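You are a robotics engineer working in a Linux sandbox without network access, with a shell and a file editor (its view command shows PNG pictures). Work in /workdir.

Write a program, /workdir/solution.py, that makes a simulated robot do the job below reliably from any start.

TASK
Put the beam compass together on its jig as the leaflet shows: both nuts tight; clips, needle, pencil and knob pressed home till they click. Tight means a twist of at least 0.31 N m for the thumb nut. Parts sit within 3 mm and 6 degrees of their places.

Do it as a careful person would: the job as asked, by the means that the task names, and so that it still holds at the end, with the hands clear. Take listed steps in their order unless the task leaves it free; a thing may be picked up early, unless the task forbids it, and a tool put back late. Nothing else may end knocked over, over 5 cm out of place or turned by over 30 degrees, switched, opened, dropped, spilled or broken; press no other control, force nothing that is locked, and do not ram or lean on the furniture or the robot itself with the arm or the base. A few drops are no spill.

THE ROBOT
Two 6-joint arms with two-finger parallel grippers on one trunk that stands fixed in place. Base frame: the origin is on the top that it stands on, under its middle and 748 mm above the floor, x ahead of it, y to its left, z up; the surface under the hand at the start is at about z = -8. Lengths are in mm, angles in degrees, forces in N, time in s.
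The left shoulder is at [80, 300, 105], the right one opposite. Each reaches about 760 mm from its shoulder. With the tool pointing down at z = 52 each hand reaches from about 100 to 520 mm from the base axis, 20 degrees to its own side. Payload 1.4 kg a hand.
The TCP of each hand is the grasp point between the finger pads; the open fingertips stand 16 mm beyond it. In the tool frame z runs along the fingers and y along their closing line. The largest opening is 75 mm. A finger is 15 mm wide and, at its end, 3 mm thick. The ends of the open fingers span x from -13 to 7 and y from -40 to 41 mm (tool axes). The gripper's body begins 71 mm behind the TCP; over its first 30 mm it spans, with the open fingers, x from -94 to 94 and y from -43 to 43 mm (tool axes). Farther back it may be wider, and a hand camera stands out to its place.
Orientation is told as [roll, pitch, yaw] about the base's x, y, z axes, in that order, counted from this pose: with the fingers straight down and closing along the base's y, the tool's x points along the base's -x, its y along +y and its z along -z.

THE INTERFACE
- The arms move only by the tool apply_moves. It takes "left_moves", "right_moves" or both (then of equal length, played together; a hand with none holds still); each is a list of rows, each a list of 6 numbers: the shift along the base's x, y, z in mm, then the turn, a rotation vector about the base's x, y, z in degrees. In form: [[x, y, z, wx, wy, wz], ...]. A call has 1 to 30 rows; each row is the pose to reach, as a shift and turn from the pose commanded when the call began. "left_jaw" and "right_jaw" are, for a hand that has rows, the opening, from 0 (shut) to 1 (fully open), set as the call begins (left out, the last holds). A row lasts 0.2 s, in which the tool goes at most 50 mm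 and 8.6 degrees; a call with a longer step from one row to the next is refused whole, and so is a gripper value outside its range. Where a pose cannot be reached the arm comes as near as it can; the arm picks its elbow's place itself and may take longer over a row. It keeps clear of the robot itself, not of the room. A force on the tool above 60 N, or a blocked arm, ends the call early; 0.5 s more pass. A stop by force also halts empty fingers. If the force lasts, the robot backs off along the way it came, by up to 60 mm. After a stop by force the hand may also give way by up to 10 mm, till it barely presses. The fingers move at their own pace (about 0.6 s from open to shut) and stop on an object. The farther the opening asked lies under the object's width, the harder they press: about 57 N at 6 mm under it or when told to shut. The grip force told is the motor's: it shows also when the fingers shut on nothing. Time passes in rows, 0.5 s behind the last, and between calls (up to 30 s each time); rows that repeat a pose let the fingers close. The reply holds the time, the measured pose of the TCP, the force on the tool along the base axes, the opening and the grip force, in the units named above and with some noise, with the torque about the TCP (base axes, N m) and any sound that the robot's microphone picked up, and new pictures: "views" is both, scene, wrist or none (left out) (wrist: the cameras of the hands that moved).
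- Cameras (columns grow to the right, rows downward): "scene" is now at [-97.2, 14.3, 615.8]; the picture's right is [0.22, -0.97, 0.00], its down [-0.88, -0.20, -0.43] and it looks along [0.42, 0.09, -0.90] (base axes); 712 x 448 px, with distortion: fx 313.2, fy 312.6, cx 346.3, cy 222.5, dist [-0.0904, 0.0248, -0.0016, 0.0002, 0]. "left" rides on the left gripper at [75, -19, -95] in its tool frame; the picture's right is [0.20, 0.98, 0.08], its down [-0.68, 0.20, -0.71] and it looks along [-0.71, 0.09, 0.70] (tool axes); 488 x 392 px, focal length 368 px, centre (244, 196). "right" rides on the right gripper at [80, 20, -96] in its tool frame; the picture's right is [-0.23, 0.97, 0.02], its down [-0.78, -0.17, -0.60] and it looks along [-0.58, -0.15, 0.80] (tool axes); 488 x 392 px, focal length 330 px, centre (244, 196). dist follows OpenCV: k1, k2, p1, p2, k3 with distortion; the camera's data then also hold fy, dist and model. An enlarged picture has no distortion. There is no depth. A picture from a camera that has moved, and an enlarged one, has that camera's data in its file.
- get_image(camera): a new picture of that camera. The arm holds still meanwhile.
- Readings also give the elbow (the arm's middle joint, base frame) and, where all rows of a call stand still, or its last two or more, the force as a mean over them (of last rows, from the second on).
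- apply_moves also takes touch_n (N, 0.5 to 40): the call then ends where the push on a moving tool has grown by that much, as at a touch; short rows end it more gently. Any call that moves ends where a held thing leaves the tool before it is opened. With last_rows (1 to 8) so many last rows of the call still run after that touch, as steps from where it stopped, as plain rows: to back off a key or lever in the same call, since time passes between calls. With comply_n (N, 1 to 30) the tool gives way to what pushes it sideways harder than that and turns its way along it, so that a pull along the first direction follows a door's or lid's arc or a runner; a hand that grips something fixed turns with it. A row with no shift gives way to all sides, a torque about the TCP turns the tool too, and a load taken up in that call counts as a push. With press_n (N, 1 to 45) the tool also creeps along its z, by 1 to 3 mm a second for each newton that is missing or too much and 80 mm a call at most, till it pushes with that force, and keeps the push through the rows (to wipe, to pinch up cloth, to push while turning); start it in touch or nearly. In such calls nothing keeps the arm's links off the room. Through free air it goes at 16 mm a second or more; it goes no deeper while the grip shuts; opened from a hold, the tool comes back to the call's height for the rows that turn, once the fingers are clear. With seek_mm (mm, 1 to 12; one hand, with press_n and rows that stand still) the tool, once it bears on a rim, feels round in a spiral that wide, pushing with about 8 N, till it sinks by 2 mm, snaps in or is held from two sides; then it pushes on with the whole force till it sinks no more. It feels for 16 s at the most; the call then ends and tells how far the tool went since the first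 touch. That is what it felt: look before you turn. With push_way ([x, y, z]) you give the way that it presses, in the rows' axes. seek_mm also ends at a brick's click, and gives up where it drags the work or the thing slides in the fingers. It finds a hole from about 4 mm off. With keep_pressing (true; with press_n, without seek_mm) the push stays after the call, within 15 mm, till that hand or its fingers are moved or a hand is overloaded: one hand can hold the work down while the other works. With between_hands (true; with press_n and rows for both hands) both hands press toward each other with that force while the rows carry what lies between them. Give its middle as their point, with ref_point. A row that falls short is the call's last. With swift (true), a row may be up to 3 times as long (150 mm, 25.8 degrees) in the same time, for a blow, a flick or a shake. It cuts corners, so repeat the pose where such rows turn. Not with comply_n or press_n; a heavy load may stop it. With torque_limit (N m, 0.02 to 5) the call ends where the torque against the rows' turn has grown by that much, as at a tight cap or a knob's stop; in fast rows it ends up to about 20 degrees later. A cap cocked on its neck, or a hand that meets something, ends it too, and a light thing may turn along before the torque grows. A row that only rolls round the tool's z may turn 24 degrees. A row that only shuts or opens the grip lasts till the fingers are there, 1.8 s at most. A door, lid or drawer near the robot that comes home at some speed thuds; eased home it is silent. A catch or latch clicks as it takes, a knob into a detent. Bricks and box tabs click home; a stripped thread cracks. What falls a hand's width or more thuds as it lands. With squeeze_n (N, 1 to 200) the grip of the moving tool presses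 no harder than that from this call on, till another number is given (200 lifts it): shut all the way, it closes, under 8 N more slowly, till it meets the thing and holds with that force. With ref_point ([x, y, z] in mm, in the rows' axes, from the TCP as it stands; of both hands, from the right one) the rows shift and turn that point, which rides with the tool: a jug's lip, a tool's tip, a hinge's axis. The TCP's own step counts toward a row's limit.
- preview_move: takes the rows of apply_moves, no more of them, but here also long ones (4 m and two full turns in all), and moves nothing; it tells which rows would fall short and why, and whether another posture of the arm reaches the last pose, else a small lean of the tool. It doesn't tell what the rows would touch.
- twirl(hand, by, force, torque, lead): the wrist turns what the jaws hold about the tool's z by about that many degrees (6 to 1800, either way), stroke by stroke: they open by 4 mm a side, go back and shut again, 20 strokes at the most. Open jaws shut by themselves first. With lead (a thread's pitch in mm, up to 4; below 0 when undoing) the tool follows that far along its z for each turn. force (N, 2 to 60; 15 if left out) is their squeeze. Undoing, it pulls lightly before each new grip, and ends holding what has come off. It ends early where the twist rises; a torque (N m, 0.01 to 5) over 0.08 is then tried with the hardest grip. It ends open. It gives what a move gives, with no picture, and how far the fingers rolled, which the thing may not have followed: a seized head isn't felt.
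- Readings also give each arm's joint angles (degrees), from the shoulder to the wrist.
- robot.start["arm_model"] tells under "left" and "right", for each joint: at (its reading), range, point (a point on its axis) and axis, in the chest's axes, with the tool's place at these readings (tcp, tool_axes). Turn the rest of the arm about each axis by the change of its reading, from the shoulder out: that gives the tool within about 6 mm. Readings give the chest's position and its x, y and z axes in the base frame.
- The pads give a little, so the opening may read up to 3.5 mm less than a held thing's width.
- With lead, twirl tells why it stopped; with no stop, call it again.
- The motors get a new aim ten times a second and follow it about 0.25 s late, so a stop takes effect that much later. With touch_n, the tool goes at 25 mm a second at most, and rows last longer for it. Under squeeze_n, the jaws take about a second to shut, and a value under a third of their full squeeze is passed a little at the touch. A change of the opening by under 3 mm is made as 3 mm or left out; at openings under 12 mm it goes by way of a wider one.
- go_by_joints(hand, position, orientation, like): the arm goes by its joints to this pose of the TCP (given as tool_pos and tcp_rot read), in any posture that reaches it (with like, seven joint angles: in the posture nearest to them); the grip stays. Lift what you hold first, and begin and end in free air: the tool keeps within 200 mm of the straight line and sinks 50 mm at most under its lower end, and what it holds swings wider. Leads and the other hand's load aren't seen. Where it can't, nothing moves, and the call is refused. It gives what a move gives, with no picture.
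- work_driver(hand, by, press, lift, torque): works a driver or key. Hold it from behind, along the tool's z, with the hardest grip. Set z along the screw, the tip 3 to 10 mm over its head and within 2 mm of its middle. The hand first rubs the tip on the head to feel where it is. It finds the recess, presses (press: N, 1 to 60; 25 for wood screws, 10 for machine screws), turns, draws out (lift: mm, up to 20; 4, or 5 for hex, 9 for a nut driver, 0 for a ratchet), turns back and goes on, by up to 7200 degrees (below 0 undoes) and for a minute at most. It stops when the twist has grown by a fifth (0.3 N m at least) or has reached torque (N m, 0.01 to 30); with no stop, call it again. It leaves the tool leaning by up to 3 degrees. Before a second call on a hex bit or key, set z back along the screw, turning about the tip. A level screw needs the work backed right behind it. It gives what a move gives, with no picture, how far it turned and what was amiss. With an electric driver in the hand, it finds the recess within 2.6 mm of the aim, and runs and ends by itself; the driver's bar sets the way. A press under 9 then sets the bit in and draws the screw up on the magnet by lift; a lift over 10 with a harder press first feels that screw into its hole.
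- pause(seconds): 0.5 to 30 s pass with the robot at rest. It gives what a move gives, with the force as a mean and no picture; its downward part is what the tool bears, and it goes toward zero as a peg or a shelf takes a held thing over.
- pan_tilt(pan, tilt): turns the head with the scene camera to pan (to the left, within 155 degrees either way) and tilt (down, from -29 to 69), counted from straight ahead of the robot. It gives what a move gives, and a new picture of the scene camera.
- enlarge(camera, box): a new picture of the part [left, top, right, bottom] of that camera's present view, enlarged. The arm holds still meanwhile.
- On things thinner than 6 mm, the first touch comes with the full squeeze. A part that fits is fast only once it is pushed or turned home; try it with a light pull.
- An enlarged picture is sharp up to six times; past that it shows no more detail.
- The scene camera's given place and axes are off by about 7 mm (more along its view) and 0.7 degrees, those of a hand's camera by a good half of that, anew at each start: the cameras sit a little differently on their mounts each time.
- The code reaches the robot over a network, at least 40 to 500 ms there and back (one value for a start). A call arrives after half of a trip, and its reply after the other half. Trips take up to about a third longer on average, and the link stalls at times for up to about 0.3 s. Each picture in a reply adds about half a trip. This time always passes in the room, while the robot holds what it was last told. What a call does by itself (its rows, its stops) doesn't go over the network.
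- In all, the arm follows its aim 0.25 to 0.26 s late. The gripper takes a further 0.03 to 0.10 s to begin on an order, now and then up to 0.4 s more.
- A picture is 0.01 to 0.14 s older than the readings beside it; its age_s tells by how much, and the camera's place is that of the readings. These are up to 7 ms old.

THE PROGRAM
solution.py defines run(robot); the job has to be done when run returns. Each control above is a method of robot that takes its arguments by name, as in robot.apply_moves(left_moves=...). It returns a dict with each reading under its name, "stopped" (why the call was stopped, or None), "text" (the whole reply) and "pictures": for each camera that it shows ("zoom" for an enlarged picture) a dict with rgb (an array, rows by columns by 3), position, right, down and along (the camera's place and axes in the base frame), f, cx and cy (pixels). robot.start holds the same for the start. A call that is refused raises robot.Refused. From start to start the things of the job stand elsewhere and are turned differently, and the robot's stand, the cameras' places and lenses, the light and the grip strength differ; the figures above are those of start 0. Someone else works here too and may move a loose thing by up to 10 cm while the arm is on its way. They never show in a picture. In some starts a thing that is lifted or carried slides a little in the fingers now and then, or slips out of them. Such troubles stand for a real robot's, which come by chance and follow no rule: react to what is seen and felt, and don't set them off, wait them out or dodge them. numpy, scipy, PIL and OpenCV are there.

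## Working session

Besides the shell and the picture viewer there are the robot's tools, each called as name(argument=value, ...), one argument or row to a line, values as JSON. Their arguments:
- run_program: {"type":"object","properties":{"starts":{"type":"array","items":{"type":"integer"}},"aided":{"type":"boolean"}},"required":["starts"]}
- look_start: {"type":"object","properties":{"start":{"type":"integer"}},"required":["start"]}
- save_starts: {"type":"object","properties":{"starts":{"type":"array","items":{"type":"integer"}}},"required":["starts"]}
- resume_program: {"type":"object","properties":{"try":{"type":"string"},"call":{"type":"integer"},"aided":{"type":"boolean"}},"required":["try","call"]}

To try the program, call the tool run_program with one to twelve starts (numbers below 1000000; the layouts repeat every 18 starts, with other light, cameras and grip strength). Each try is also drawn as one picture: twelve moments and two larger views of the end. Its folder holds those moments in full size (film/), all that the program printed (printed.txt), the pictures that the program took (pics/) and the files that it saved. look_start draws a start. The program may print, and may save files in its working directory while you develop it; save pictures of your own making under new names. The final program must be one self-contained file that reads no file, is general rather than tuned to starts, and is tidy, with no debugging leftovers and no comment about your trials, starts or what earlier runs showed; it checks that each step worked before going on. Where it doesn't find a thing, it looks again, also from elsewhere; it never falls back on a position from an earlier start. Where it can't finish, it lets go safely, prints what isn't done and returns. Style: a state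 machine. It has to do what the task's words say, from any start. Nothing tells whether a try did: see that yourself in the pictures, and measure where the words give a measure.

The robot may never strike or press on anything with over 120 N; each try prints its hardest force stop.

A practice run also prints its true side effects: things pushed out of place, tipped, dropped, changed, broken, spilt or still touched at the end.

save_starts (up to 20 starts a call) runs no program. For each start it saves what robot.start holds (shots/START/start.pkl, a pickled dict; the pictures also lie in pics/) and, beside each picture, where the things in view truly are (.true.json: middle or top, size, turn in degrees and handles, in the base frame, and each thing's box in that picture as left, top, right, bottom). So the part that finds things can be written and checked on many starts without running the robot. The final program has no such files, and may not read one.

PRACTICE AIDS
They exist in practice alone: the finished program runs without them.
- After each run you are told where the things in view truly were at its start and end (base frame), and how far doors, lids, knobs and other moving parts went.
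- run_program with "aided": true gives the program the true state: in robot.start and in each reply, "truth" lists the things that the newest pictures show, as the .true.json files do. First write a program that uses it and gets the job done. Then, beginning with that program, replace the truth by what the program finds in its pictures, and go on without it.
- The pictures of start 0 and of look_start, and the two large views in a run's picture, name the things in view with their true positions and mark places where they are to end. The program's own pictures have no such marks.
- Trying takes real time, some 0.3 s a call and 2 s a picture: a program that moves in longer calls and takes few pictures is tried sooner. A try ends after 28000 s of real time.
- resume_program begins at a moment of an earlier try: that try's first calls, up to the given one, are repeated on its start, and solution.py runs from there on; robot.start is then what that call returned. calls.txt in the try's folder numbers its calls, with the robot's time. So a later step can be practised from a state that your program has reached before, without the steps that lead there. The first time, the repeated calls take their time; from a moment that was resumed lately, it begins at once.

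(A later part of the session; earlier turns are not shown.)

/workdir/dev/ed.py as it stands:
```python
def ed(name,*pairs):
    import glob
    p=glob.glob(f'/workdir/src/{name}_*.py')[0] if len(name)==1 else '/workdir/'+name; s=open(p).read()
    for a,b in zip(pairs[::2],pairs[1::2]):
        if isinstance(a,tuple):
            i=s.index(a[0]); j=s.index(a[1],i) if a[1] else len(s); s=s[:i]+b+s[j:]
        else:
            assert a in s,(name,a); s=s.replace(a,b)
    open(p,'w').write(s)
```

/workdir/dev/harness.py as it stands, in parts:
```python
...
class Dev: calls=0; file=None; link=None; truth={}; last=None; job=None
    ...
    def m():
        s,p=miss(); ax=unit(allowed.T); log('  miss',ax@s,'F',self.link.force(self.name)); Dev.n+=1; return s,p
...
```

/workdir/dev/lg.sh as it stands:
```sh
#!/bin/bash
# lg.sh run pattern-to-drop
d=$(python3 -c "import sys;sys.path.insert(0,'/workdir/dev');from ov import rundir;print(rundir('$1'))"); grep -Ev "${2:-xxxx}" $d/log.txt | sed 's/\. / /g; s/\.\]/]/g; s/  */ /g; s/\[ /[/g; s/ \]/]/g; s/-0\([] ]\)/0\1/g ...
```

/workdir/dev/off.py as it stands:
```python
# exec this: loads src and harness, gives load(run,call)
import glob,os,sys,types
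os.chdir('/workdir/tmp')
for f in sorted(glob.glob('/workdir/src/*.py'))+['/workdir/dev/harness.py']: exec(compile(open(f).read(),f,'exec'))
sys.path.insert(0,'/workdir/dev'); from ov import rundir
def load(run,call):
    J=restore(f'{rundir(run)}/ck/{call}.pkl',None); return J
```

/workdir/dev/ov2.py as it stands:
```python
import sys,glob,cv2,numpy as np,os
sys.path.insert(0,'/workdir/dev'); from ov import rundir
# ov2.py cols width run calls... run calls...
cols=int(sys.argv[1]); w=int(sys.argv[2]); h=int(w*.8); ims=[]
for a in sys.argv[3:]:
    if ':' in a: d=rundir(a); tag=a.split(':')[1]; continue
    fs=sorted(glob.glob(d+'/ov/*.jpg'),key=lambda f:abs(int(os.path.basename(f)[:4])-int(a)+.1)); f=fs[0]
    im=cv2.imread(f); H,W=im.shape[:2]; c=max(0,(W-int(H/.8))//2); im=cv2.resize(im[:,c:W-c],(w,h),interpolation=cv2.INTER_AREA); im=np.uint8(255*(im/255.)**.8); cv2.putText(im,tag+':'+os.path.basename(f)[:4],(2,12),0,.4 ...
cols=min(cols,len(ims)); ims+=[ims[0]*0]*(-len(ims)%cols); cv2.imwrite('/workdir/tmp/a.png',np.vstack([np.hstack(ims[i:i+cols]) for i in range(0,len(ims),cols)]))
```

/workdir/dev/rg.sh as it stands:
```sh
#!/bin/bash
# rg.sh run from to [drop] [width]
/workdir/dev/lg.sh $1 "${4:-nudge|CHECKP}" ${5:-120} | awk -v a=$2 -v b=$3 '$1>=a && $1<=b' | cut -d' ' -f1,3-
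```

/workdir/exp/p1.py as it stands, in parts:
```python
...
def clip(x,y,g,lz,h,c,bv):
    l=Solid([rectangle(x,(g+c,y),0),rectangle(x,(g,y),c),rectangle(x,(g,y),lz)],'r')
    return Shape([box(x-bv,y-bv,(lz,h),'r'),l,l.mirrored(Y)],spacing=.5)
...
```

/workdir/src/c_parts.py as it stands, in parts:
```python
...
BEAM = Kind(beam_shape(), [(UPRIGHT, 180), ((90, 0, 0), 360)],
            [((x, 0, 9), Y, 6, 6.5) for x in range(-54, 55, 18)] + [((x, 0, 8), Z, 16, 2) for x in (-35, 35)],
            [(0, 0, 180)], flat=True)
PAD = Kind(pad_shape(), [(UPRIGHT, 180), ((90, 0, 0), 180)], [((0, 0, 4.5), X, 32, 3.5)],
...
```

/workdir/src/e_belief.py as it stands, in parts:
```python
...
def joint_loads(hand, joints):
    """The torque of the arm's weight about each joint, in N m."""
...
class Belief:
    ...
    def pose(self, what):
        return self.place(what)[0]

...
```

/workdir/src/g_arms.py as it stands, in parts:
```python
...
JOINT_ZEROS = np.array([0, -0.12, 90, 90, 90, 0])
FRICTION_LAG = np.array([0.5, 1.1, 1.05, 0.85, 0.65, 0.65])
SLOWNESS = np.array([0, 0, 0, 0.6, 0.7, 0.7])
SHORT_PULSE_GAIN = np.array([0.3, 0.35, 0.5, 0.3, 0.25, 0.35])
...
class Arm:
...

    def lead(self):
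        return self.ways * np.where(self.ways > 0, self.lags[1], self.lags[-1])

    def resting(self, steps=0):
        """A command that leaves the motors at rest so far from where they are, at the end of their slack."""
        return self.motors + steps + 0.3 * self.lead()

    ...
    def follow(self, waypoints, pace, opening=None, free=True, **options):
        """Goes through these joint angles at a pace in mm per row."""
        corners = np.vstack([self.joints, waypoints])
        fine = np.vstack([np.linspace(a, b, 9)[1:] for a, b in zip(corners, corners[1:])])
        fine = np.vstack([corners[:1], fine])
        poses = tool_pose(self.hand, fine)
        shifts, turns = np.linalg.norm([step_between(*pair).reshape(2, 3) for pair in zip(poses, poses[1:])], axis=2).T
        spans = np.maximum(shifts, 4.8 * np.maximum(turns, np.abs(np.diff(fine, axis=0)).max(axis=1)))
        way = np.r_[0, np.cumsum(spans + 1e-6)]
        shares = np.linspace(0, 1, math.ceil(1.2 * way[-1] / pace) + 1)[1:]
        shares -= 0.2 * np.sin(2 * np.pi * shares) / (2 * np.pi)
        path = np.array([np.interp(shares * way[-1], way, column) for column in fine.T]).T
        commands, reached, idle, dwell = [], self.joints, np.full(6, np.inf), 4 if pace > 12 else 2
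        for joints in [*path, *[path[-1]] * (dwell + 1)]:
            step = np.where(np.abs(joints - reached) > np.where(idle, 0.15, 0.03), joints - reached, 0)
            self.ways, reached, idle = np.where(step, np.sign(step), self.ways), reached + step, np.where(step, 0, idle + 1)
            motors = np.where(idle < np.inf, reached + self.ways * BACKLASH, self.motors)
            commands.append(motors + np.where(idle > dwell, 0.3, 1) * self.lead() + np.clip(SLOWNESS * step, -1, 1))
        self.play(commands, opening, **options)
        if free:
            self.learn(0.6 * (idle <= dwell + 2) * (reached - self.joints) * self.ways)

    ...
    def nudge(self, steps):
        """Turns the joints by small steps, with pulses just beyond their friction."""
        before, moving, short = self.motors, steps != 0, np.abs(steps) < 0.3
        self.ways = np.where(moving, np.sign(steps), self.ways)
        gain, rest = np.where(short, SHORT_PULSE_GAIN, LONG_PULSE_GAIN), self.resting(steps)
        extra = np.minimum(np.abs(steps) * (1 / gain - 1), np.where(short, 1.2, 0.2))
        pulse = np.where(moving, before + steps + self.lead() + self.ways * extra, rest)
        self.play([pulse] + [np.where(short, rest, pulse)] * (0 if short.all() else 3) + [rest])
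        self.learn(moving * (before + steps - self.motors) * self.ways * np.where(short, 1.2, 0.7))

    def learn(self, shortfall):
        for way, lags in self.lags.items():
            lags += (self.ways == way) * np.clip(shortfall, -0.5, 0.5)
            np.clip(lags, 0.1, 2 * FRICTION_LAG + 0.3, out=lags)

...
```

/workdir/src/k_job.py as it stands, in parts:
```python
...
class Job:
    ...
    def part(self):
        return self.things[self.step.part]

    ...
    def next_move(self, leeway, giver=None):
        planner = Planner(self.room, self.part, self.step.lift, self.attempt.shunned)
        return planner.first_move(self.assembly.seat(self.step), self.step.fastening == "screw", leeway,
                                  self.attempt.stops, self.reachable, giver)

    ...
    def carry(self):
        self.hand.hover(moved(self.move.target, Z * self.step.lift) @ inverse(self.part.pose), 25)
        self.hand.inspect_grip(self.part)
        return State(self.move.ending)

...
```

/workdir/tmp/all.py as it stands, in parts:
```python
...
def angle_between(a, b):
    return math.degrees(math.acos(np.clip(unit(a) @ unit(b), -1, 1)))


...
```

```bash
cd /workdir && cat > dev/tr.sh <<'E'
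#!/bin/bash
# tr.sh run 'trouble regex' nlines [drop] [width] [max]: context before each matching trouble
/workdir/dev/lg.sh $1 "${4:-see|CHECKP}" ${5:-110} | cut -d' ' -f1,3- | grep -B$3 -m${6:-3} -E "TROUBLE.*($2)" | sed 's/\([0-9]\.[0-9]\)[0-9]/\1/g'
E
chmod +x dev/tr.sh; dev/tr.sh 038:128 'get over' 7;  dev/tr.sh 038:130 'get over' 6; dev/tr.sh 038:134 'get over' 6; dev/tr.sh 038:131 'get over|get into' 6
```

```text
209 miss [1.3 -0.6 -0.3 -0.4 0.1 0.0] F [0 -0.7 1.6]
211 miss [0.5 0.0 0.7 -0.1 0.2 0.2] F [0.5 -0.1 1.5]
215 PLAN beam right insert cost 0.8 open 0 lean 7/8 cpu 0.1
222 miss [-1.4 -0.1 -6.2 1.2 1.5 0.1] F [0.8 2.3 -2.1]
223 nudge [0 -0.8 0 -0.3 0.2 0] got [0 -0.0 -0.0 -0.1 0.3 -0.0]
224 miss [-0.5 0.2 -5.9 1.4 1.2 0.1] F [4.1 8.2 2.9]
224 aim 2 2.9
224 TROUBLE insert the beam does not get over its seat
--
989 miss [1.2 0.5 0.1 -0.1 0.0 -0.9] F [-1.7 1.6 0.8]
991 miss [0.1 0.1 -0.6 -0.0 0.1 0.1] F [-1.9 1.6 0.7]
995 PLAN needle right insert cost 1.9 open 0 lean 15/15 cpu 0.2
1002 miss [-0.1 2.8 -8.7 1.1 1.8 0.0] F [1.8 7.6 2.4]
1003 nudge [0 -0.9 0 -0.1 -0.5 -1.5] got [0.0 0.0 0.0 0 -0.7 -1.8]
1004 miss [-1.5 0.1 -7.7 0.4 1.4 0.0] F [1.5 3.5 0.7]
1004 aim 2 3.8
1004 TROUBLE insert the needle does not get over its seat
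1039 miss [0.2 0.1 -0.8 -0.1 -0.1 -0.4] F [1.3 0.9 0.3]
1043 PLAN needle right insert cost 4.8 open 0 lean 29/29 cpu 0.1
1050 miss [-2.3 1.2 -7.2 1.0 1.4 0] F [-1.1 -0.9 -2.7]
1051 nudge [0 -0.7 0 0 -0.2 -1.4] got [-0.0 -0.0 0.0 0 -0.1 -1.4]
1052 miss [-0.8 0.5 -6.3 0.9 0.7 0] F [1.5 1.2 -1.1]
1052 aim 2 3.1
1052 TROUBLE insert the needle does not get over its seat
1058 PLAN needle right insert cost 10.4 open 0 lean 38/29 cpu 0.7
1065 miss [-1.3 1 -5.2 0.1 1.2 0] F [0.5 1 -0.4]
1066 nudge [0 -0.5 0 0 -0.3 -1.1] got [-0.0 0.0 0 -0.0 -0.3 -1.4]
1067 miss [-0.2 0.5 -5.1 0.1 0.8 0] F [3.3 7.1 3.3]
1067 aim 2 2.5
1067 TROUBLE insert the needle does not get over its seat
492 miss [-0.6 -0.6 0.2 0.0 0.2 0.2] F [-1.8 1.2 0.2]
496 PLAN nut 2 left insert cost 2.6 open 0 lean 15/16 cpu 0.1
503 miss [-0.1 -0.4 -8.2 0.9 -1.6 0] F [3.9 -5.3 1.1]
504 nudge [0 -0.9 0 0 0 0.3] got [0.0 -0.1 0.2 -0.1 -0.0 0.2]
505 miss [-0.2 -0.4 -8.5 1.0 -1.5 0] F [6.3 -8.1 5]
505 aim 2 4.2
505 TROUBLE insert the nut 2 does not get over its seat
--
984 miss [-0.8 0.5 -4.6 0.5 1.0 0.0] F [0.6 2.3 0.7]
985 nudge [0 -0.5 0 0 -0.1 -0.4] got [0 -0.0 0.0 0.0 0 -0.7]
986 miss [0.2 0.4 -4.5 0.5 0.7 0.0] F [0.2 3 -0.4]
987 nudge [0 -0.5 0 0 -0.1 0.0] got [-0.0 0.0 -0.0 -0.0 -0.0 0.1]
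988 miss [0.0 0.2 -4.4 0.5 0.7 0.0] F [-0.8 -0.8 -2.8]
988 aim 4 2.2
988 TROUBLE insert the needle does not get over its seat
538 INSERT nut 2 [0.1 0.3 8.3 -0.6 0.8 0]
539 wind 8.3 64 False
543 miss [1.4 -0.3 4.8 -0.5 -0.3 0.0] F [-0.2 2.1 -0.1]
544 nudge [0 0 0.9 -0.8 0.1 0.4] got [-0.0 -0.0 0.2 -0.4 -0.0 0.7]
545 miss [1.2 1.6 4.2 -0.8 -0.3 0.8] F [0 -0.9 0.9]
545 aim 2 3.6
545 TROUBLE screw the left hand does not get into place
--
730 miss [-0.3 0.9 -4.9 0.6 1.1 0.1] F [3.8 5.7 2.2]
731 nudge [0 -0.5 0 0 0 0.7] got [0.0 -0.0 0.0 -0.0 -0.0 0.8]
732 miss [-0.3 0.3 -4.5 0.4 1.1 -0.4] F [4.8 7.7 2.6]
733 nudge [0 -0.4 0 0 0 0.1] got [0.0 -0.0 -0.0 0.0 -0.0 -0.1]
734 miss [-0.1 0.2 -4.2 0.4 1.0 -0.4] F [1.5 3.5 0.2]
734 aim 3 2.1
734 TROUBLE insert the clip 1 does not get over its seat
```

```bash
cd /workdir && cat > exp/lag2.py <<'E'
import numpy as np,glob
np.set_printoptions(precision=2,suppress=True,linewidth=200)
for j in (0,1,2,3,4):
  print('joint',j); R=[]
  for d in sorted(glob.glob('runs/038_*')):
    A=np.loadtxt(d+'/lags.txt')
    for h in(0,1):
        B=A[(A[:,0]==h)&(np.abs(A[:,20+j])>0.6)&(A[:,1]<12)]
        if len(B)<15: continue
        L,w,y=B[:,8+j],B[:,14+j],B[:,26+j]*B[:,14+j]
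        out=[]
        for X in (np.c_[w],np.c_[w,np.ones(len(w))],np.c_[w,L],np.c_[w,L,np.ones(len(w))],np.c_[w,L,w*np.abs(L)]):
            k=np.ones(len(y),bool)
            for _ in range(3):
                c=np.linalg.lstsq(X[k],y[k],rcond=None)[0]; r=y-X@c; k=np.abs(r)<3*r[k].std()
            out.append(r[k].std())
        R.append(out)
        if j in(1,2): print(d[-3:],h,len(B),np.array(out),c.round(3),'L',L.min().round(1),L.max().round(1))
  print(' mean',np.mean(R,0))
E
python3 exp/lag2.py
```

```text
joint 0
 mean [0.11 0.11 0.11 0.11 0.11]
joint 1
126 0 27 [1.82 1.81 1.39 1.17 1.26] [-0.24  0.17  0.15] L 1.4 13.1
127 1 23 [0.23 0.31 0.32 0.31 0.23] [ 0.63 -0.03  0.11] L 6.6 12.5
128 0 23 [0.46 0.45 0.47 0.44 0.12] [ 0.04 -0.03  0.17] L 2.0 10.6
128 1 21 [0.23 0.25 0.25 0.25 0.15] [ 0.51 -0.04  0.1 ] L 2.9 9.8
130 0 23 [0.27 0.25 0.21 0.24 0.15] [ 0.44 -0.04  0.11] L 2.6 12.2
130 1 31 [0.28 0.3  0.27 0.3  0.12] [ 0.24 -0.04  0.14] L 2.2 10.9
131 0 15 [0.35 0.34 0.36 0.34 0.17] [ 0.28 -0.03  0.12] L 3.7 13.1
131 1 15 [0.1  0.21 0.19 0.19 0.11] [ 0.65 -0.05  0.07] L 3.7 11.0
132 0 35 [0.36 0.38 0.4  0.38 0.14] [ 0.29 -0.03  0.13] L 3.3 12.3
132 1 37 [0.32 0.25 0.26 0.25 0.16] [ 0.51 -0.04  0.1 ] L 3.0 10.8
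133 0 22 [0.26 0.18 0.25 0.25 0.14] [ 0.28 -0.04  0.13] L 5.2 10.3
134 0 20 [0.37 0.37 0.37 0.36 0.26] [ 0.48 -0.04  0.1 ] L 3.5 12.1
134 1 16 [0.39 0.39 0.39 0.38 0.28] [ 0.44 -0.02  0.1 ] L 1.4 10.5
135 0 19 [0.44 0.44 0.44 0.44 0.17] [ 0.23 -0.03  0.13] L 3.0 12.3
 mean [0.42 0.42 0.4  0.38 0.25]
joint 2
126 0 33 [0.16 0.16 0.16 0.16 0.16] [ 1.78 -0.02 -0.18] L 4.9 5.4
127 0 53 [0.28 0.28 0.28 0.28 0.28] [ 0.42 -0.03  0.08] L 4.8 5.8
127 1 27 [0.32 0.26 0.32 0.3  0.31] [ 0.22 -0.01  0.12] L 4.2 6.3
128 0 60 [0.15 0.16 0.16 0.16 0.16] [ 0.9  -0.03  0.  ] L 4.3 5.9
128 1 49 [0.24 0.19 0.19 0.19 0.18] [ 0.29 -0.03  0.1 ] L 4.3 6.0
129 0 15 [0.27 0.27 0.27 0.27 0.27] [ 1.36 -0.01 -0.09] L 4.8 5.5
130 0 56 [0.16 0.17 0.17 0.17 0.17] [ 0.91 -0.02 -0.02] L 4.7 5.8
130 1 54 [0.24 0.24 0.24 0.24 0.22] [-0.15 -0.03  0.18] L 4.0 5.9
131 0 34 [0.23 0.23 0.23 0.25 0.24] [ 4.17 -0.04 -0.64] L 5.0 6.0
131 1 26 [0.16 0.16 0.16 0.16 0.15] [ 0.45 -0.01  0.08] L 3.1 5.7
132 0 69 [0.24 0.24 0.24 0.24 0.24] [ 1.19 -0.02 -0.04] L 4.9 5.9
132 1 45 [0.22 0.22 0.22 0.22 0.23] [ 0.21 -0.02  0.12] L 3.1 6.1
133 0 32 [0.26 0.22 0.21 0.24 0.25] [ 1.23 -0.03 -0.06] L 3.5 6.0
133 1 66 [0.26 0.26 0.26 0.25 0.25] [-0.3  -0.03  0.2 ] L 4.5 6.3
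134 0 54 [0.18 0.18 0.18 0.18 0.18] [ 0.68 -0.02  0.05] L 4.4 5.9
134 1 38 [0.21 0.23 0.23 0.22 0.22] [ 0.99 -0.03 -0.01] L 3.7 5.8
135 0 66 [0.23 0.25 0.25 0.25 0.24] [ 1.45 -0.01 -0.12] L 4.5 5.8
 mean [0.23 0.22 0.22 0.22 0.22]
joint 3
 mean [0.16 0.16 0.16 0.15 0.15]
joint 4
 mean nan
numpy/_core/fromnumeric.py:3860: RuntimeWarning: Mean of empty slice.
  return _methods._mean(a, axis=axis, dtype=dtype,
numpy/_core/_methods.py:144: RuntimeWarning: invalid value encountered in scalar divide
  ret = ret.dtype.type(ret / rcount)
```

```bash
cd /workdir && cat > exp/lag3.py <<'E'
import numpy as np,glob
np.set_printoptions(precision=3,suppress=True,linewidth=200)
D=[(d,np.loadtxt(d+'/lags.txt')) for d in sorted(glob.glob('runs/03[058]_*')) if glob.glob(d+'/lags.txt')]
for j in range(6):
 for slow in (1,0):
  G=[]
  for d,A in D:
    for h in(0,1):
        B=A[(A[:,0]==h)&(np.abs(A[:,20+j])>0.6)&((A[:,1]<12)==slow)]
        if len(B)>=10: G.append(B)
  if not G: continue
  B=np.vstack(G); g=np.repeat(np.arange(len(G)),[len(x) for x in G]); L,w,y=B[:,8+j],B[:,14+j],B[:,26+j]*B[:,14+j]; I=np.eye(len(G))[g]
  for nm,X,n in (('base',np.c_[I*w[:,None]],0),('add',np.c_[L,w*abs(L),I*w[:,None]],2),('mul',np.c_[L,w,I*(w*abs(L))[:,None]],2),('add+b',np.c_[w*abs(L),I*w[:,None],I*L[:,None]],1),('L1',np.c_[L,w*abs(L),w*abs(B[:,9]),I*w[:,None]],3)):
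    k=np.ones(len(y),bool)
    for _ in range(5):
        c=np.linalg.lstsq(X[k],y[k],rcond=None)[0]; r=y-X@c; k=np.abs(r)<3*r[k].std()
    if nm in('base','add') or j in(1,) or (nm=='L1' and j==0): print(j,'slow' if slow else 'fast',nm,len(y),round(r[k].std(),3),c[:n],'per-run',c[n:n+len(G)].mean().round(3),c[n:n+len(G)].std().round(3),*( [c[n+len(G):].mean().round(3),c[n+len(G):].std().round(3)] if nm=='add+b' else []),'L',np.percentile(L,[5,95]).round(2) if nm=='base' else '')
E
python3 exp/lag3.py
```

```text
0 slow base 223 0.106 [] per-run 0.563 0.223 L [0. 0.]
0 slow add 223 0.106 [0. 0.] per-run 0.563 0.223 L 
0 slow L1 223 0.106 [0.    0.    0.005] per-run 0.536 0.225 L 
0 fast base 1563 0.153 [] per-run 0.42 0.07 L [0. 0.]
0 fast add 1563 0.153 [-0.  0.] per-run 0.42 0.07 L 
0 fast L1 1563 0.148 [-0.    0.   -0.01] per-run 0.475 0.07 L 
1 slow base 1146 0.369 [] per-run 1.157 0.198 L [ 2.88 11.96]
1 slow add 1146 0.191 [-0.036  0.125] per-run 0.324 0.073 L 
1 slow mul 1146 0.193 [-0.037  0.326] per-run 0.125 0.01 L 
1 slow add+b 1146 0.195 [0.125] per-run 0.306 0.103 -0.032 0.031 L 
1 slow L1 1146 0.191 [-0.036  0.062  0.062] per-run 0.324 0.073 L 
1 fast base 2284 0.428 [] per-run 0.859 0.13 L [ 1.82 11.23]
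1 fast add 2284 0.221 [-0.035  0.12 ] per-run 0.242 0.058 L 
1 fast mul 2284 0.222 [-0.035  0.241] per-run 0.12 0.009 L 
1 fast add+b 2284 0.216 [0.121] per-run 0.238 0.064 -0.036 0.008 L 
1 fast L1 2284 0.221 [-0.035  0.06   0.06 ] per-run 0.242 0.058 L 
2 slow base 2226 0.22 [] per-run 0.84 0.078 L [4.24 5.83]
2 slow add 2226 0.218 [-0.025  0.062] per-run 0.533 0.067 L 
2 fast base 2350 0.279 [] per-run 0.787 0.092 L [4.31 5.84]
2 fast add 2350 0.268 [-0.027  0.123] per-run 0.223 0.086 L 
3 slow base 2444 0.171 [] per-run 0.645 0.1 L [-0.37  0.84]
3 slow add 2444 0.167 [-0.13   0.143] per-run 0.589 0.096 L 
3 fast base 2254 0.232 [] per-run 0.767 0.106 L [-0.18  1.17]
3 fast add 2254 0.208 [-0.06   0.225] per-run 0.63 0.099 L 
4 slow base 87 1.166 [] per-run 1.606 0.533 L [-0.3   0.51]
4 slow add 87 1.015 [1.793 3.471] per-run 0.542 0.936 L 
4 fast base 1595 0.217 [] per-run 0.712 0.119 L [-0.25  0.24]
4 fast add 1595 0.157 [-0.347  1.063] per-run 0.575 0.104 L 
5 slow base 309 0.44 [] per-run 0.86 0.698 L [ 0. -0.]
5 slow add 309 0.44 [0. 0.] per-run 0.86 0.698 L 
5 fast base 1625 0.159 [] per-run 0.651 0.1 L [0. 0.]
5 fast add 1625 0.159 [0. 0.] per-run 0.651 0.1 L 
```

```bash
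cd /workdir && cat > /tmp/e.py <<'E'
exec(open('/workdir/dev/ed.py').read())
ed('g','''FRICTION_LAG = np.array([0.5, 1.1, 1.05, 0.85, 0.65, 0.65])
''','''FRICTION_LAG = np.array([0.48, 0.35, 0.35, 0.7, 0.6, 0.65])
LAG_PER_LOAD = np.array([0, 0.122, 0.122, 0.2, 1.05, 0])
''','''    def lead(self):
        return self.ways * np.where(self.ways > 0, self.lags[1], self.lags[-1])
''','''    def lead(self, motors, share=1):
        """How far a command runs ahead of the motors to make up for this share of their friction, which grows with load."""
        loaded = LAG_PER_LOAD * joint_loads(self.hand, motors)
        return share * self.ways * (np.where(self.ways > 0, self.lags[1], self.lags[-1]) + np.abs(loaded)) - 0.28 * loaded
''','return self.motors + steps + 0.3 * self.lead()','return self.motors + steps + self.lead(self.motors, 0.3)',
'motors + np.where(idle > dwell, 0.3, 1) * self.lead() + np','motors + self.lead(motors, np.where(idle > dwell, 0.3, 1)) + np',
'before + steps + self.lead() + self.ways','before + steps + self.lead(before) + self.ways',
'np.clip(lags, 0.1, 2 * FRICTION_LAG + 0.3, out=lags)','np.clip(lags, FRICTION_LAG - 0.4, FRICTION_LAG + 0.9, out=lags)')
E
python3 /tmp/e.py; grep -n "lead(" src/*.py | cut -c1-140; dev/lg.sh 038:129 'see|nudge|photo|miss|CHECKP|push|dip| wind|torque grew|preview|File|^$' 130 | sed -n '/VERIFY pencil head/,$p' | cut -d' ' -f1,3- | head -50; python3 exp/why.py 038:129@$(ls runs/038_start129/ck | sort -n | sed -n 14p | sed s/.pkl//)
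```

```text
src/g_arms.py:218:    def lead(self, motors, share=1):
src/g_arms.py:225:        return self.motors + steps + self.lead(self.motors, 0.3)
src/g_arms.py:247:            commands.append(motors + self.lead(motors, np.where(idle > dwell, 0.3, 1)) + np.clip(SLOWNESS * step, -1, 1))
src/g_arms.py:299:        pulse = np.where(moving, before + steps + self.lead(before) + self.ways * extra, rest)
210 VERIFY pencil head [-0.1 0.5 0.1 0 0 0.1]
219 exam settle beam [-0.6 -0.2 0.8]
219 PLAN beam right hand_over cost 30.4 open 35 lean 0/45 cpu 0.9
219 TROUBLE plan no hand can bring the beam to its place
228 exam scene beam 0.14 [371 -317 14] up [0 1 0]
237 exam scene beam 0.87 [327 -140 -16] up [0 1 0]
243 exam settle beam [-0.7 0.8 1]
243 PLAN beam right hand_over cost 29.9 open 36 lean 1/45 cpu 0.8
243 TROUBLE plan no hand can bring the beam to its place
254 exam scene beam 0.19 [367 -327 5] up [0 1 0]
263 exam scene beam 0.18 [376 -329 -1] up [0 1 0]
264 exam scene beam 0.86 [326 -142 -12] up [0 1 0]
270 exam settle beam [-0.3 0.1 0.5]
270 PLAN beam right hand_over cost 31.2 open 29 lean 14/47 cpu 0.8
270 TROUBLE plan no hand can bring the beam to its place
281 exam scene beam 0.19 [370 -325 8] up [0 1 0]
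290 exam scene beam 0.85 [328 -142 -15] up [0 1 0]
297 exam settle beam [-0.1 0 0.1]
297 PLAN beam left hand_over cost 33.9 open 35 lean 15/47 cpu 0.8
299 PLAN beam left hand_over cost 37.4 open 23 lean 15/47 cpu 0.4
311 aim 4 1.8
315 aim 2 5.6
315 TROUBLE take the left hand does not get into place
333 exam settle beam [0 0 0.1]
333 PLAN beam right hand_over cost 33.7 open 23 lean 30/52 cpu 0.9
335 PLAN beam right hand_over cost 37.6 open 23 lean 30/52 cpu 0.4
343 aim 1 24.0
343 TROUBLE take the right hand does not get into place
358 exam settle beam [-0.3 0.1 0.4]
358 PLAN beam right hand_over cost 35.1 open 35 lean 8/45 cpu 0.8
360 PLAN beam right hand_over cost 38.8 open 23 lean 15/47 cpu 0.4
368 aim 2 2.6
368 TROUBLE take the right hand does not get into place
383 exam settle beam [-0.1 0 0.2]
383 PLAN beam right hand_over cost 35.8 open 23 lean 8/45 cpu 0.9
385 PLAN beam right hand_over cost 38.4 open 23 lean 8/45 cpu 0.5
393 aim 2 3.1
393 TROUBLE take the right hand does not get into place
408 exam settle beam [0 0 0.1]
408 PLAN beam right hand_over cost 38.8 open 35 lean 30/52 cpu 0.7
411 PLAN beam left hand_over cost 41.2 open 23 lean 8/45 cpu 0.5
420 aim 2 3.1
420 TROUBLE take the left hand does not get into place
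436 exam settle beam [0 0 0]
436 PLAN beam right hand_over cost 38.7 open 35 lean 31/52 cpu 0.8
438 PLAN beam right hand_over cost 41.0 open 35 lean 31/52 cpu 0.5
446 aim 2 4.6
446 TROUBLE take the right hand does not get into place
446 Traceback (most recent call last):
<run_path>.Trouble: right hand does not get into place
038:129@224 Traceback (most recent call last):
  File "/workdir/exp/why.py", line 16, in <module>
    r,c=a.split('@'); c=int(c) if c else max(int(f[:-4]) for f in os.listdir(rundir(r)+'/ck')); print(a,end=' '); why(load(r,c))
                                                                                                                  ~~~^^^^^^^^^^^
  File "/workdir/exp/why.py", line 3, in why
    B=J.belief; t=J.part; s=J.step; P=Planner(J.room,t,s.lift,J.attempt.shunned)
                                      ~~~~~~~^^^^^^^^^^^^^^^^^^^^^^^^^^^^^^^^^^^
  File "/workdir/src/h_planner.py", line 91, in __init__
    self.pose, self.twins = self.belief.pose(thing), twins_of(thing.kind, self.belief.scale)
                            ~~~~~~~~~~~~~~~~^^^^^^^
  File "/workdir/src/e_belief.py", line 163, in pose
    return self.place(what)[0]
           ~~~~~~~~~~^^^^^^
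  File "/workdir/src/e_belief.py", line 159, in place
    self.placed[what] = self.corrected(pose @ what.pose, slopes, what)
                                       ~~~~~^~~~~~~~~~~
ValueError: matmul: Input operand 1 does not have enough dimensions (has 0, gufunc core with signature (n?,k),(k,m?)->(n?,m?) requires 1)
```

```bash
cd /workdir && python3 exp/why.py 038:129@219; dev/rg.sh 038:129 311 315 'CHECKP' 130; dev/rg.sh 038:129 339 343 'CHECKP' 130; dev/lg.sh 030:3 'see|nudge|photo|miss|CHECKP|push|dip| wind|torque grew|preview|File|exam' 130 | grep beam | head; python3 dev/ov2.py 3 520 038:129 218 313 315 343 237 446
```

```text
038:129@219 beam None -0.2 [ 320. -146.   -9.] up [-0.01  1.    0.  ]
   left at 6/30d/-4jig 6/23d/-5jig 6/15d/-4jig 6/23d/-4jig 7/8d/-4jig
   left goal 1/15d/52jig 1/15d/38jig 1/23d/53jig 1/15d/37jig 1/23d/38jig
   right at 4/0d/-5jig 4/0d/-5jig 4/7d/-5jig 4/7d/-8jig 4/8d/-7jig
   right goal 1/15d/52jig 1/15d/38jig 1/22d/53jig 1/15d/37jig 1/7d/37jig
311 see left beam True [0.84 e0.88 b0.89 c0.90 sh0.58 su2] d 0.8mm 0.1deg
311 miss [-1.31 -1.78 2.12 0.15 -0.15 0.02] F [0.4 -4.5 1.7]
311 aim 4 1.8
313 see left beam True [0.73 e0.83 b0.85 c0.84 sh0.47 su17] d 2.0mm 0.1deg
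313 miss [-1.68 -4.88 5.41 0.83 -1 -0.32] F [-1.5 1.6 3.5]
314 nudge [0 0 1.12 -0.47 0.26 0.42] got [-0.1 -0.1 0.56 -1.04 1.27 0.39]
315 see left beam True [0.68 e0.72 b0.73 c0.90 sh0.43 su4] d 1.3mm 0.2deg
315 miss [-6.67 -4.69 4.73 0.89 -2.6 -0.05] F [0.8 -2.3 4.2]
315 aim 2 5.6
315 TROUBLE take the left hand does not get into place
339 see right beam True [0.78 e0.79 b0.79 c0.99 sh0.56 su1] d 0.1mm 0.0deg
341 see right beam True [0.73 e0.78 b0.78 c1.00 sh0.67 su15] d 1.5mm 0.5deg
341 miss [0.58 -0.9 1.5 0.12 -0.29 -0.08] F [-0.1 1.4 2.1]
343 see right beam True [0.65 e0.74 b0.74 c0.98 sh0.76 su27] [0.79 e0.80 b0.80 c0.99 sh0.78 su4] d 6.2mm 0.2deg
343 miss [-1.89 -1.95 24.01 0.87 -1.29 1.49] F [-10.8 -4.8 21.4]
343 aim 1 24.0
343 TROUBLE take the right hand does not get into place
81 72s SURVEY 0.968 jig[328 17 33] leaflet[640 -48 116] beam board[370 -249 19] needle head[465 87 13] pencil head[447 300 16] pad
294 371s PLAN beam right hand_over cost 22.7 open 35 lean 7/45 cpu 0.6
296 371s PLAN beam right hand_over cost 19.1 open 35 lean 7/45 cpu 0.3
310 387s PLAN beam right hand_over cost 16.2 open 0 lean 8/45 cpu 0.3
342 424s PLAN beam left insert cost 8.1 open 26 lean 51/30 cpu 0.5
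344 429s PLAN beam left insert cost 2.8 open 0 lean 51/30 cpu 0.1
355 444s INSERT beam [0.8 -0.1 28.3 -1.1 0.5 -0.2]
359 452s PLACE beam [0.5 0.1 1 -0.1 -0.3 -0.1]
361 452s VERIFY beam [0.1 0 0.2 0.4 0 0]
1587 2214s FINAL beam [0.5 1.1 0.1 1.9 0.1 0.1]
```

View /workdir/tmp/a.png

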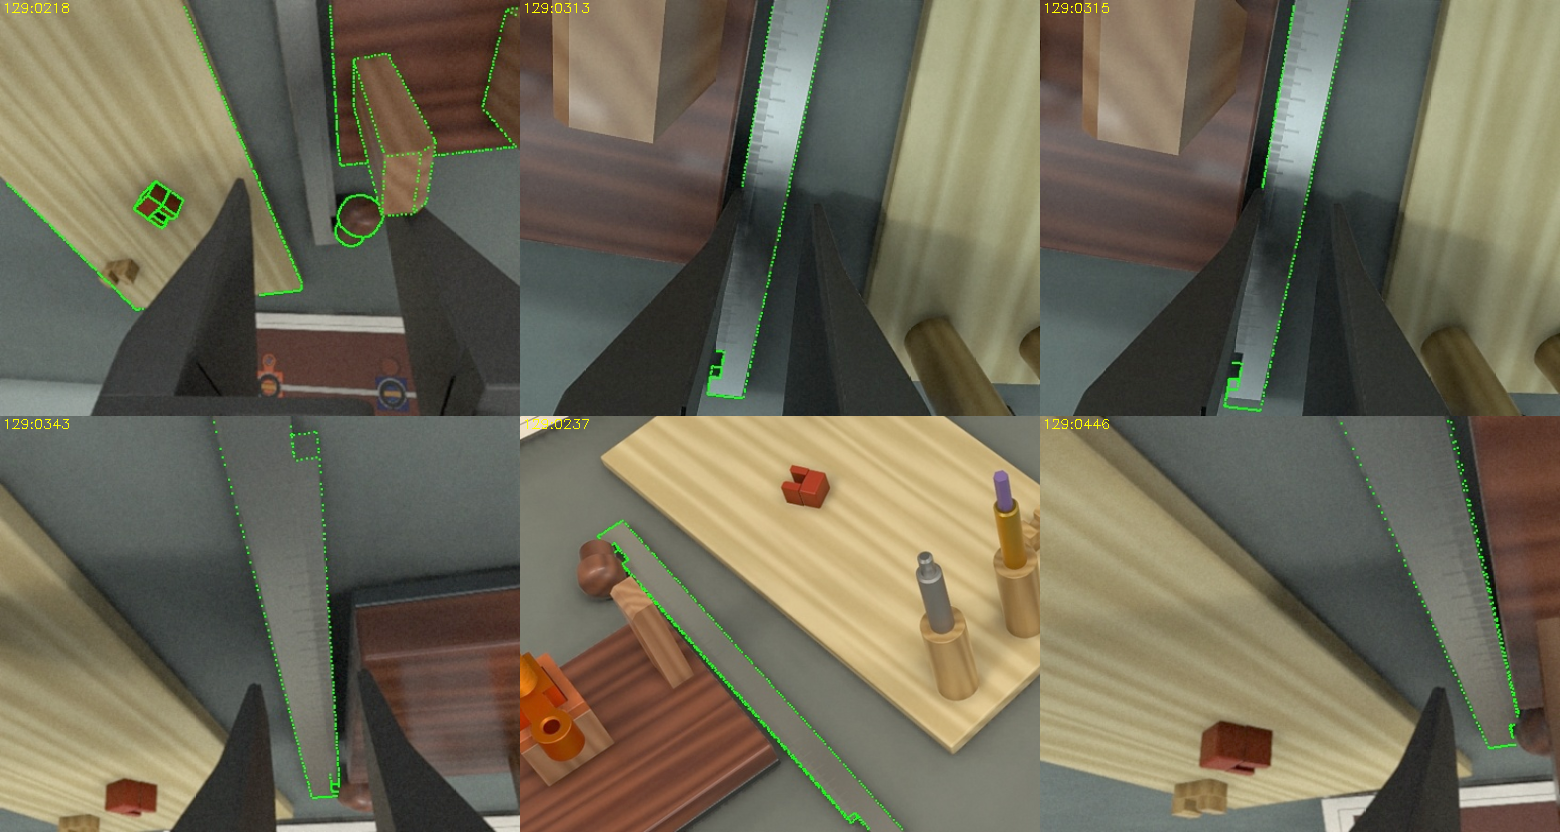

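```bash
cd /workdir && cat > /tmp/e.py <<'E'
exec(open('/workdir/dev/ed.py').read())
ed('c','''[((x, 0, 9), Y, 6, 6.5) for x in range(-54, 55, 18)] + [((x, 0, 8), Z, 16, 2) for x in (-35, 35)],
            [(0, 0, 180)], flat=True)''','''[((x, 0, 9), Y, 6, 6.5) for x in range(-54, 55, 18)]
            + [((x, 0, 8), Z, 16, 2) for x in (-80, -65, -35, 35, 65, 80)], [(0, 0, 180)], flat=True)''')
E
python3 /tmp/e.py; cat > exp/nm.py <<'E'
exec(open('/workdir/dev/off.py').read())
for a in sys.argv[1:]:
    r,c=a.split('@'); J=load(r,int(c)); J.reachable=lambda *a:True; J.attempt.shunned=[]
    for lw in (2,5,15):
        t=time.time(); m=J.next_move(lw)
        print(a,J.part.name,lw,m and f"{m.hand} {m.ending} cost {m.cost:.1f} open {m.opening:.0f} tip {carry(m.tool,16*Z).round()} lean {angle_between((J.belief.pose(J.part)@m.tool)[:3,2],-Z):.0f}",f'{time.time()-t:.1f}s')
E
python3 exp/nm.py 038:129@219; D='see|nudge|photo|miss|CHECKP|push|dip| wind|torque grew|preview|File|^$|exam scene| aim'; dev/lg.sh 038:131 "$D" 130 | sed -n '/VERIFY clip 1/,$p' | cut -d' ' -f1,3- | tail -n +5 | head -42
```

```text
038:129@219 beam 2 right hand_over cost 33.5 open 35 tip [-62.  -1.   8.] lean 7 1.2s
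038:129@219 beam 5 right hand_over cost 33.5 open 35 tip [-62.  -1.   8.] lean 7 0.9s
038:129@219 beam 15 right hand_over cost 30.3 open 23 tip [-34.  -2.   8.] lean 0 1.0s
789 VERIFY clip 1 [0 0 -0.3 -0.1 -0.1 -0.8]
804 exam right clip 2 0.52 [136 -287 -5] up [-1 0 0]
804 TROUBLE approach the clip 2 is not where it was
824 exam right clip 2 0.86 [139 -290 -8] up [-1 0 0]
824 exam settle clip 2 [0 0 -0.5]
824 PLAN clip 2 right set_down cost 45.6 open 35 lean 41/38 cpu 5.8
824 TROUBLE plan no hand can bring the clip 2 to its place
871 exam left clip 2 0.6 [189 -303 5] up [0 1 -0.2]
872 exam left clip 2 0 [223 -362 0] up [0 0 -1]
873 exam left clip 2 0.57 [194 -345 -1] up [-0.9 0 0.5]
874 exam left clip 2 0.58 [189 -302 5] up [0 1 -0.2]
880 CALL apply_moves {'swift': False, 'right_jaw': 0.6666666666666666} right hand out of reach, approached as far as the arm
881 TROUBLE approach the right arm did not get there: out of reach
932 exam left clip 2 0 [233 -280 -2] up [0 1 0]
933 exam left clip 2 0.24 [233 -355 3] up [-0.2 -0.5 -0.8]
934 exam left clip 2 0.08 [221 -360 3] up [0.2 -0.5 -0.8]
935 exam left clip 2 0.27 [177 -287 13] up [0.2 1 0.2]
939 exam left clip 2 0.32 [230 -359 3] up [-0.2 -0.5 -0.8]
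940 exam left clip 2 0.63 [228 -315 10] up [0 0.1 -1]
941 exam left clip 2 0.55 [229 -316 7] up [0 -0.4 -0.9]
948 exam left clip 2 0.5 [215 -346 -2] up [-0.2 -0.2 1]
948 TROUBLE approach the clip 2 is not where it was
998 exam left clip 2 0.27 [241 -327 15] up [0.1 1 0.2]
999 exam left clip 2 0.74 [194 -321 -2] up [0 1 0]
1008 exam right clip 2 0.37 [192 -353 8] up [-0.4 0 0.9]
1008 TROUBLE approach the clip 2 is not where it was
1057 exam left clip 2 0.44 [240 -326 13] up [-0.2 0.4 0.9]
1058 exam left clip 2 0 [179 -340 1] up [0 0 1]
1063 exam left clip 2 0 [238 -340 -1] up [0 1 0]
1064 exam left clip 2 0 [222 -368 -2] up [-1 0 0]
1065 exam left clip 2 0.36 [180 -283 6] up [-0.2 1 0.1]
1069 exam right clip 2 0.04 [416 -679 -1] up [-0.1 -0.1 1]
1070 exam right clip 2 0.06 [249 -542 -3] up [0 1 0]
1071 exam right clip 2 -0.01 [420 -523 -5] up [0.2 0.2 1]
1072 exam right clip 2 0.28 [184 -365 7] up [-0.1 0.6 0.8]
1073 exam right clip 2 0.06 [318 -457 0] up [0 1 0.1]
1077 exam right clip 2 -0.03 [627 -475 3] up [-0.1 0 1]
1078 exam right clip 2 0.14 [352 -220 2] up [-0.3 0.2 0.9]
1079 exam right clip 2 0.19 [296 -222 -2] up [0.2 1 0]
1080 exam right clip 2 -0.03 [646 -486 -17] up [0.1 1 -0.1]
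1084 exam right clip 2 0.7 [210 -135 -6] up [-0.1 1 0.1]
1085 exam right clip 2 0.61 [193 -136 13] up [0 0.6 0.8]
```

```bash
cd /workdir && grep SURVEY runs/038_start131/log.txt | cut -c1-700 | sed 's/\. / /g; s/  */ /g'; grep -E "see.*(beam board|clip 2|needle T|needle F|pencil T|pencil F)" runs/038_start131/log.txt | awk '$1<830' | sed 's/\[.*\]//' | cut -d' ' -f1,4- ; grep -E "PLAN beam|PLAN clip" runs/038_start131/log.txt; python3 dev/ov2.py 3 520 038:131 199 201 206 791 803 823
```

```text
46 13s SURVEY 0.954 jig[252 6 37.] leaflet[560 0 117.] beam board[ 306 -259 22.] needle head[375 100 12.] pencil head[377 245 20.] pencil[ 208 -275 57.] needle[ 181 -210 50.] pad 1[290 214 4.] pad 2[307 293 3.] nut 1[368 164 2.] nut 2[ 60 332 11.] clip 1[ 293 -168 -5.] clip 2[ 155 -254 -3.] knob[ 356 -209 -3.] beam[ 309 -306 11.] head board[301 251 -6.]
15   see scene beam board True  d 15.5mm 1.0deg
23   see scene pencil True  d 1.5mm 0.6deg
25   see scene needle True  d 0.8mm 0.1deg
43   see scene clip 2 True  d 1.0mm 0.1deg
195   see right beam board True  d 1.3mm 0.1deg
195   see right pencil True  d 3.1mm 1.4deg
195   see right clip 2 None  d 0.0mm 0.0deg
201   see right beam board True  d 1.0mm 0.2deg
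201   see right pencil True  d 0.3mm 0.3deg
201   see right clip 2 None  d 0.0mm 0.0deg
493   see scene beam board True  d 1.6mm 0.2deg
552   see scene beam board True  d 0.8mm 0.1deg
675   see right beam board True  d 1.2mm 0.7deg
681   see right beam board True  d 0.1mm 0.0deg
694   see right beam board True  d 1.0mm 0.7deg
694   see right pencil True  d 1.0mm 0.2deg
696   see right beam board True  d 0.4mm 0.1deg
696   see right pencil False  d 0.0mm 0.0deg
707   see right beam board True  d 1.3mm 0.2deg
707   see right pencil True  d 1.3mm 0.3deg
713   see right beam board True  d 0.5mm 0.2deg
713   see right pencil True  d 0.5mm 0.7deg
795   see scene clip 2 True  d 0.2mm 0.1deg
803   see right beam board True  d 18.2mm 4.8deg
803   see right pencil False  d 0.0mm 0.0deg
803   see right needle False  d 0.0mm 0.0deg
812   see scene beam board True  d 2.1mm 0.2deg
818   see scene clip 2 True  d 0.4mm 0.0deg
823   see right beam board True  d 10.0mm 0.6deg
824   see right clip 2 True  d 0.3mm 0.0deg
196 278s PLAN beam right insert cost 5.7 open 26 lean 15/15 cpu 0.5
198 278s PLAN beam right insert cost 8.5 open 26 lean 2/0 cpu 0.1
210 292s PLAN beam right insert cost 3.6 open 0 lean 2/1 cpu 0.1
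676 1000s PLAN clip 1 right set_down cost 19.5 open 35 lean 33/45 cpu 6.6
678 1000s PLAN clip 1 right set_down cost 19.0 open 35 lean 33/45 cpu 3.6
690 1018s PLAN clip 1 right set_down cost 13.1 open 0 lean 32/42 cpu 1.4
708 1044s PLAN clip 1 right insert cost 1.8 open 35 lean 15/15 cpu 1.2
710 1044s PLAN clip 1 right insert cost 2.0 open 35 lean 15/15 cpu 0.1
722 1058s PLAN clip 1 right insert cost 0.6 open 0 lean 14/17 cpu 0.0
738 1080s PLAN clip 1 right insert cost 8.1 open 0 lean 17/17 cpu 0.0
766 1113s PLAN clip 1 right insert cost 2.0 open 26 lean 30/0 cpu 0.5
787 1144s PLAN clip 1 left insert cost 1.8 open 35 lean 24/0 cpu 0.6
824 1202s PLAN clip 2 right set_down cost 45.6 open 35 lean 41/38 cpu 5.8
```

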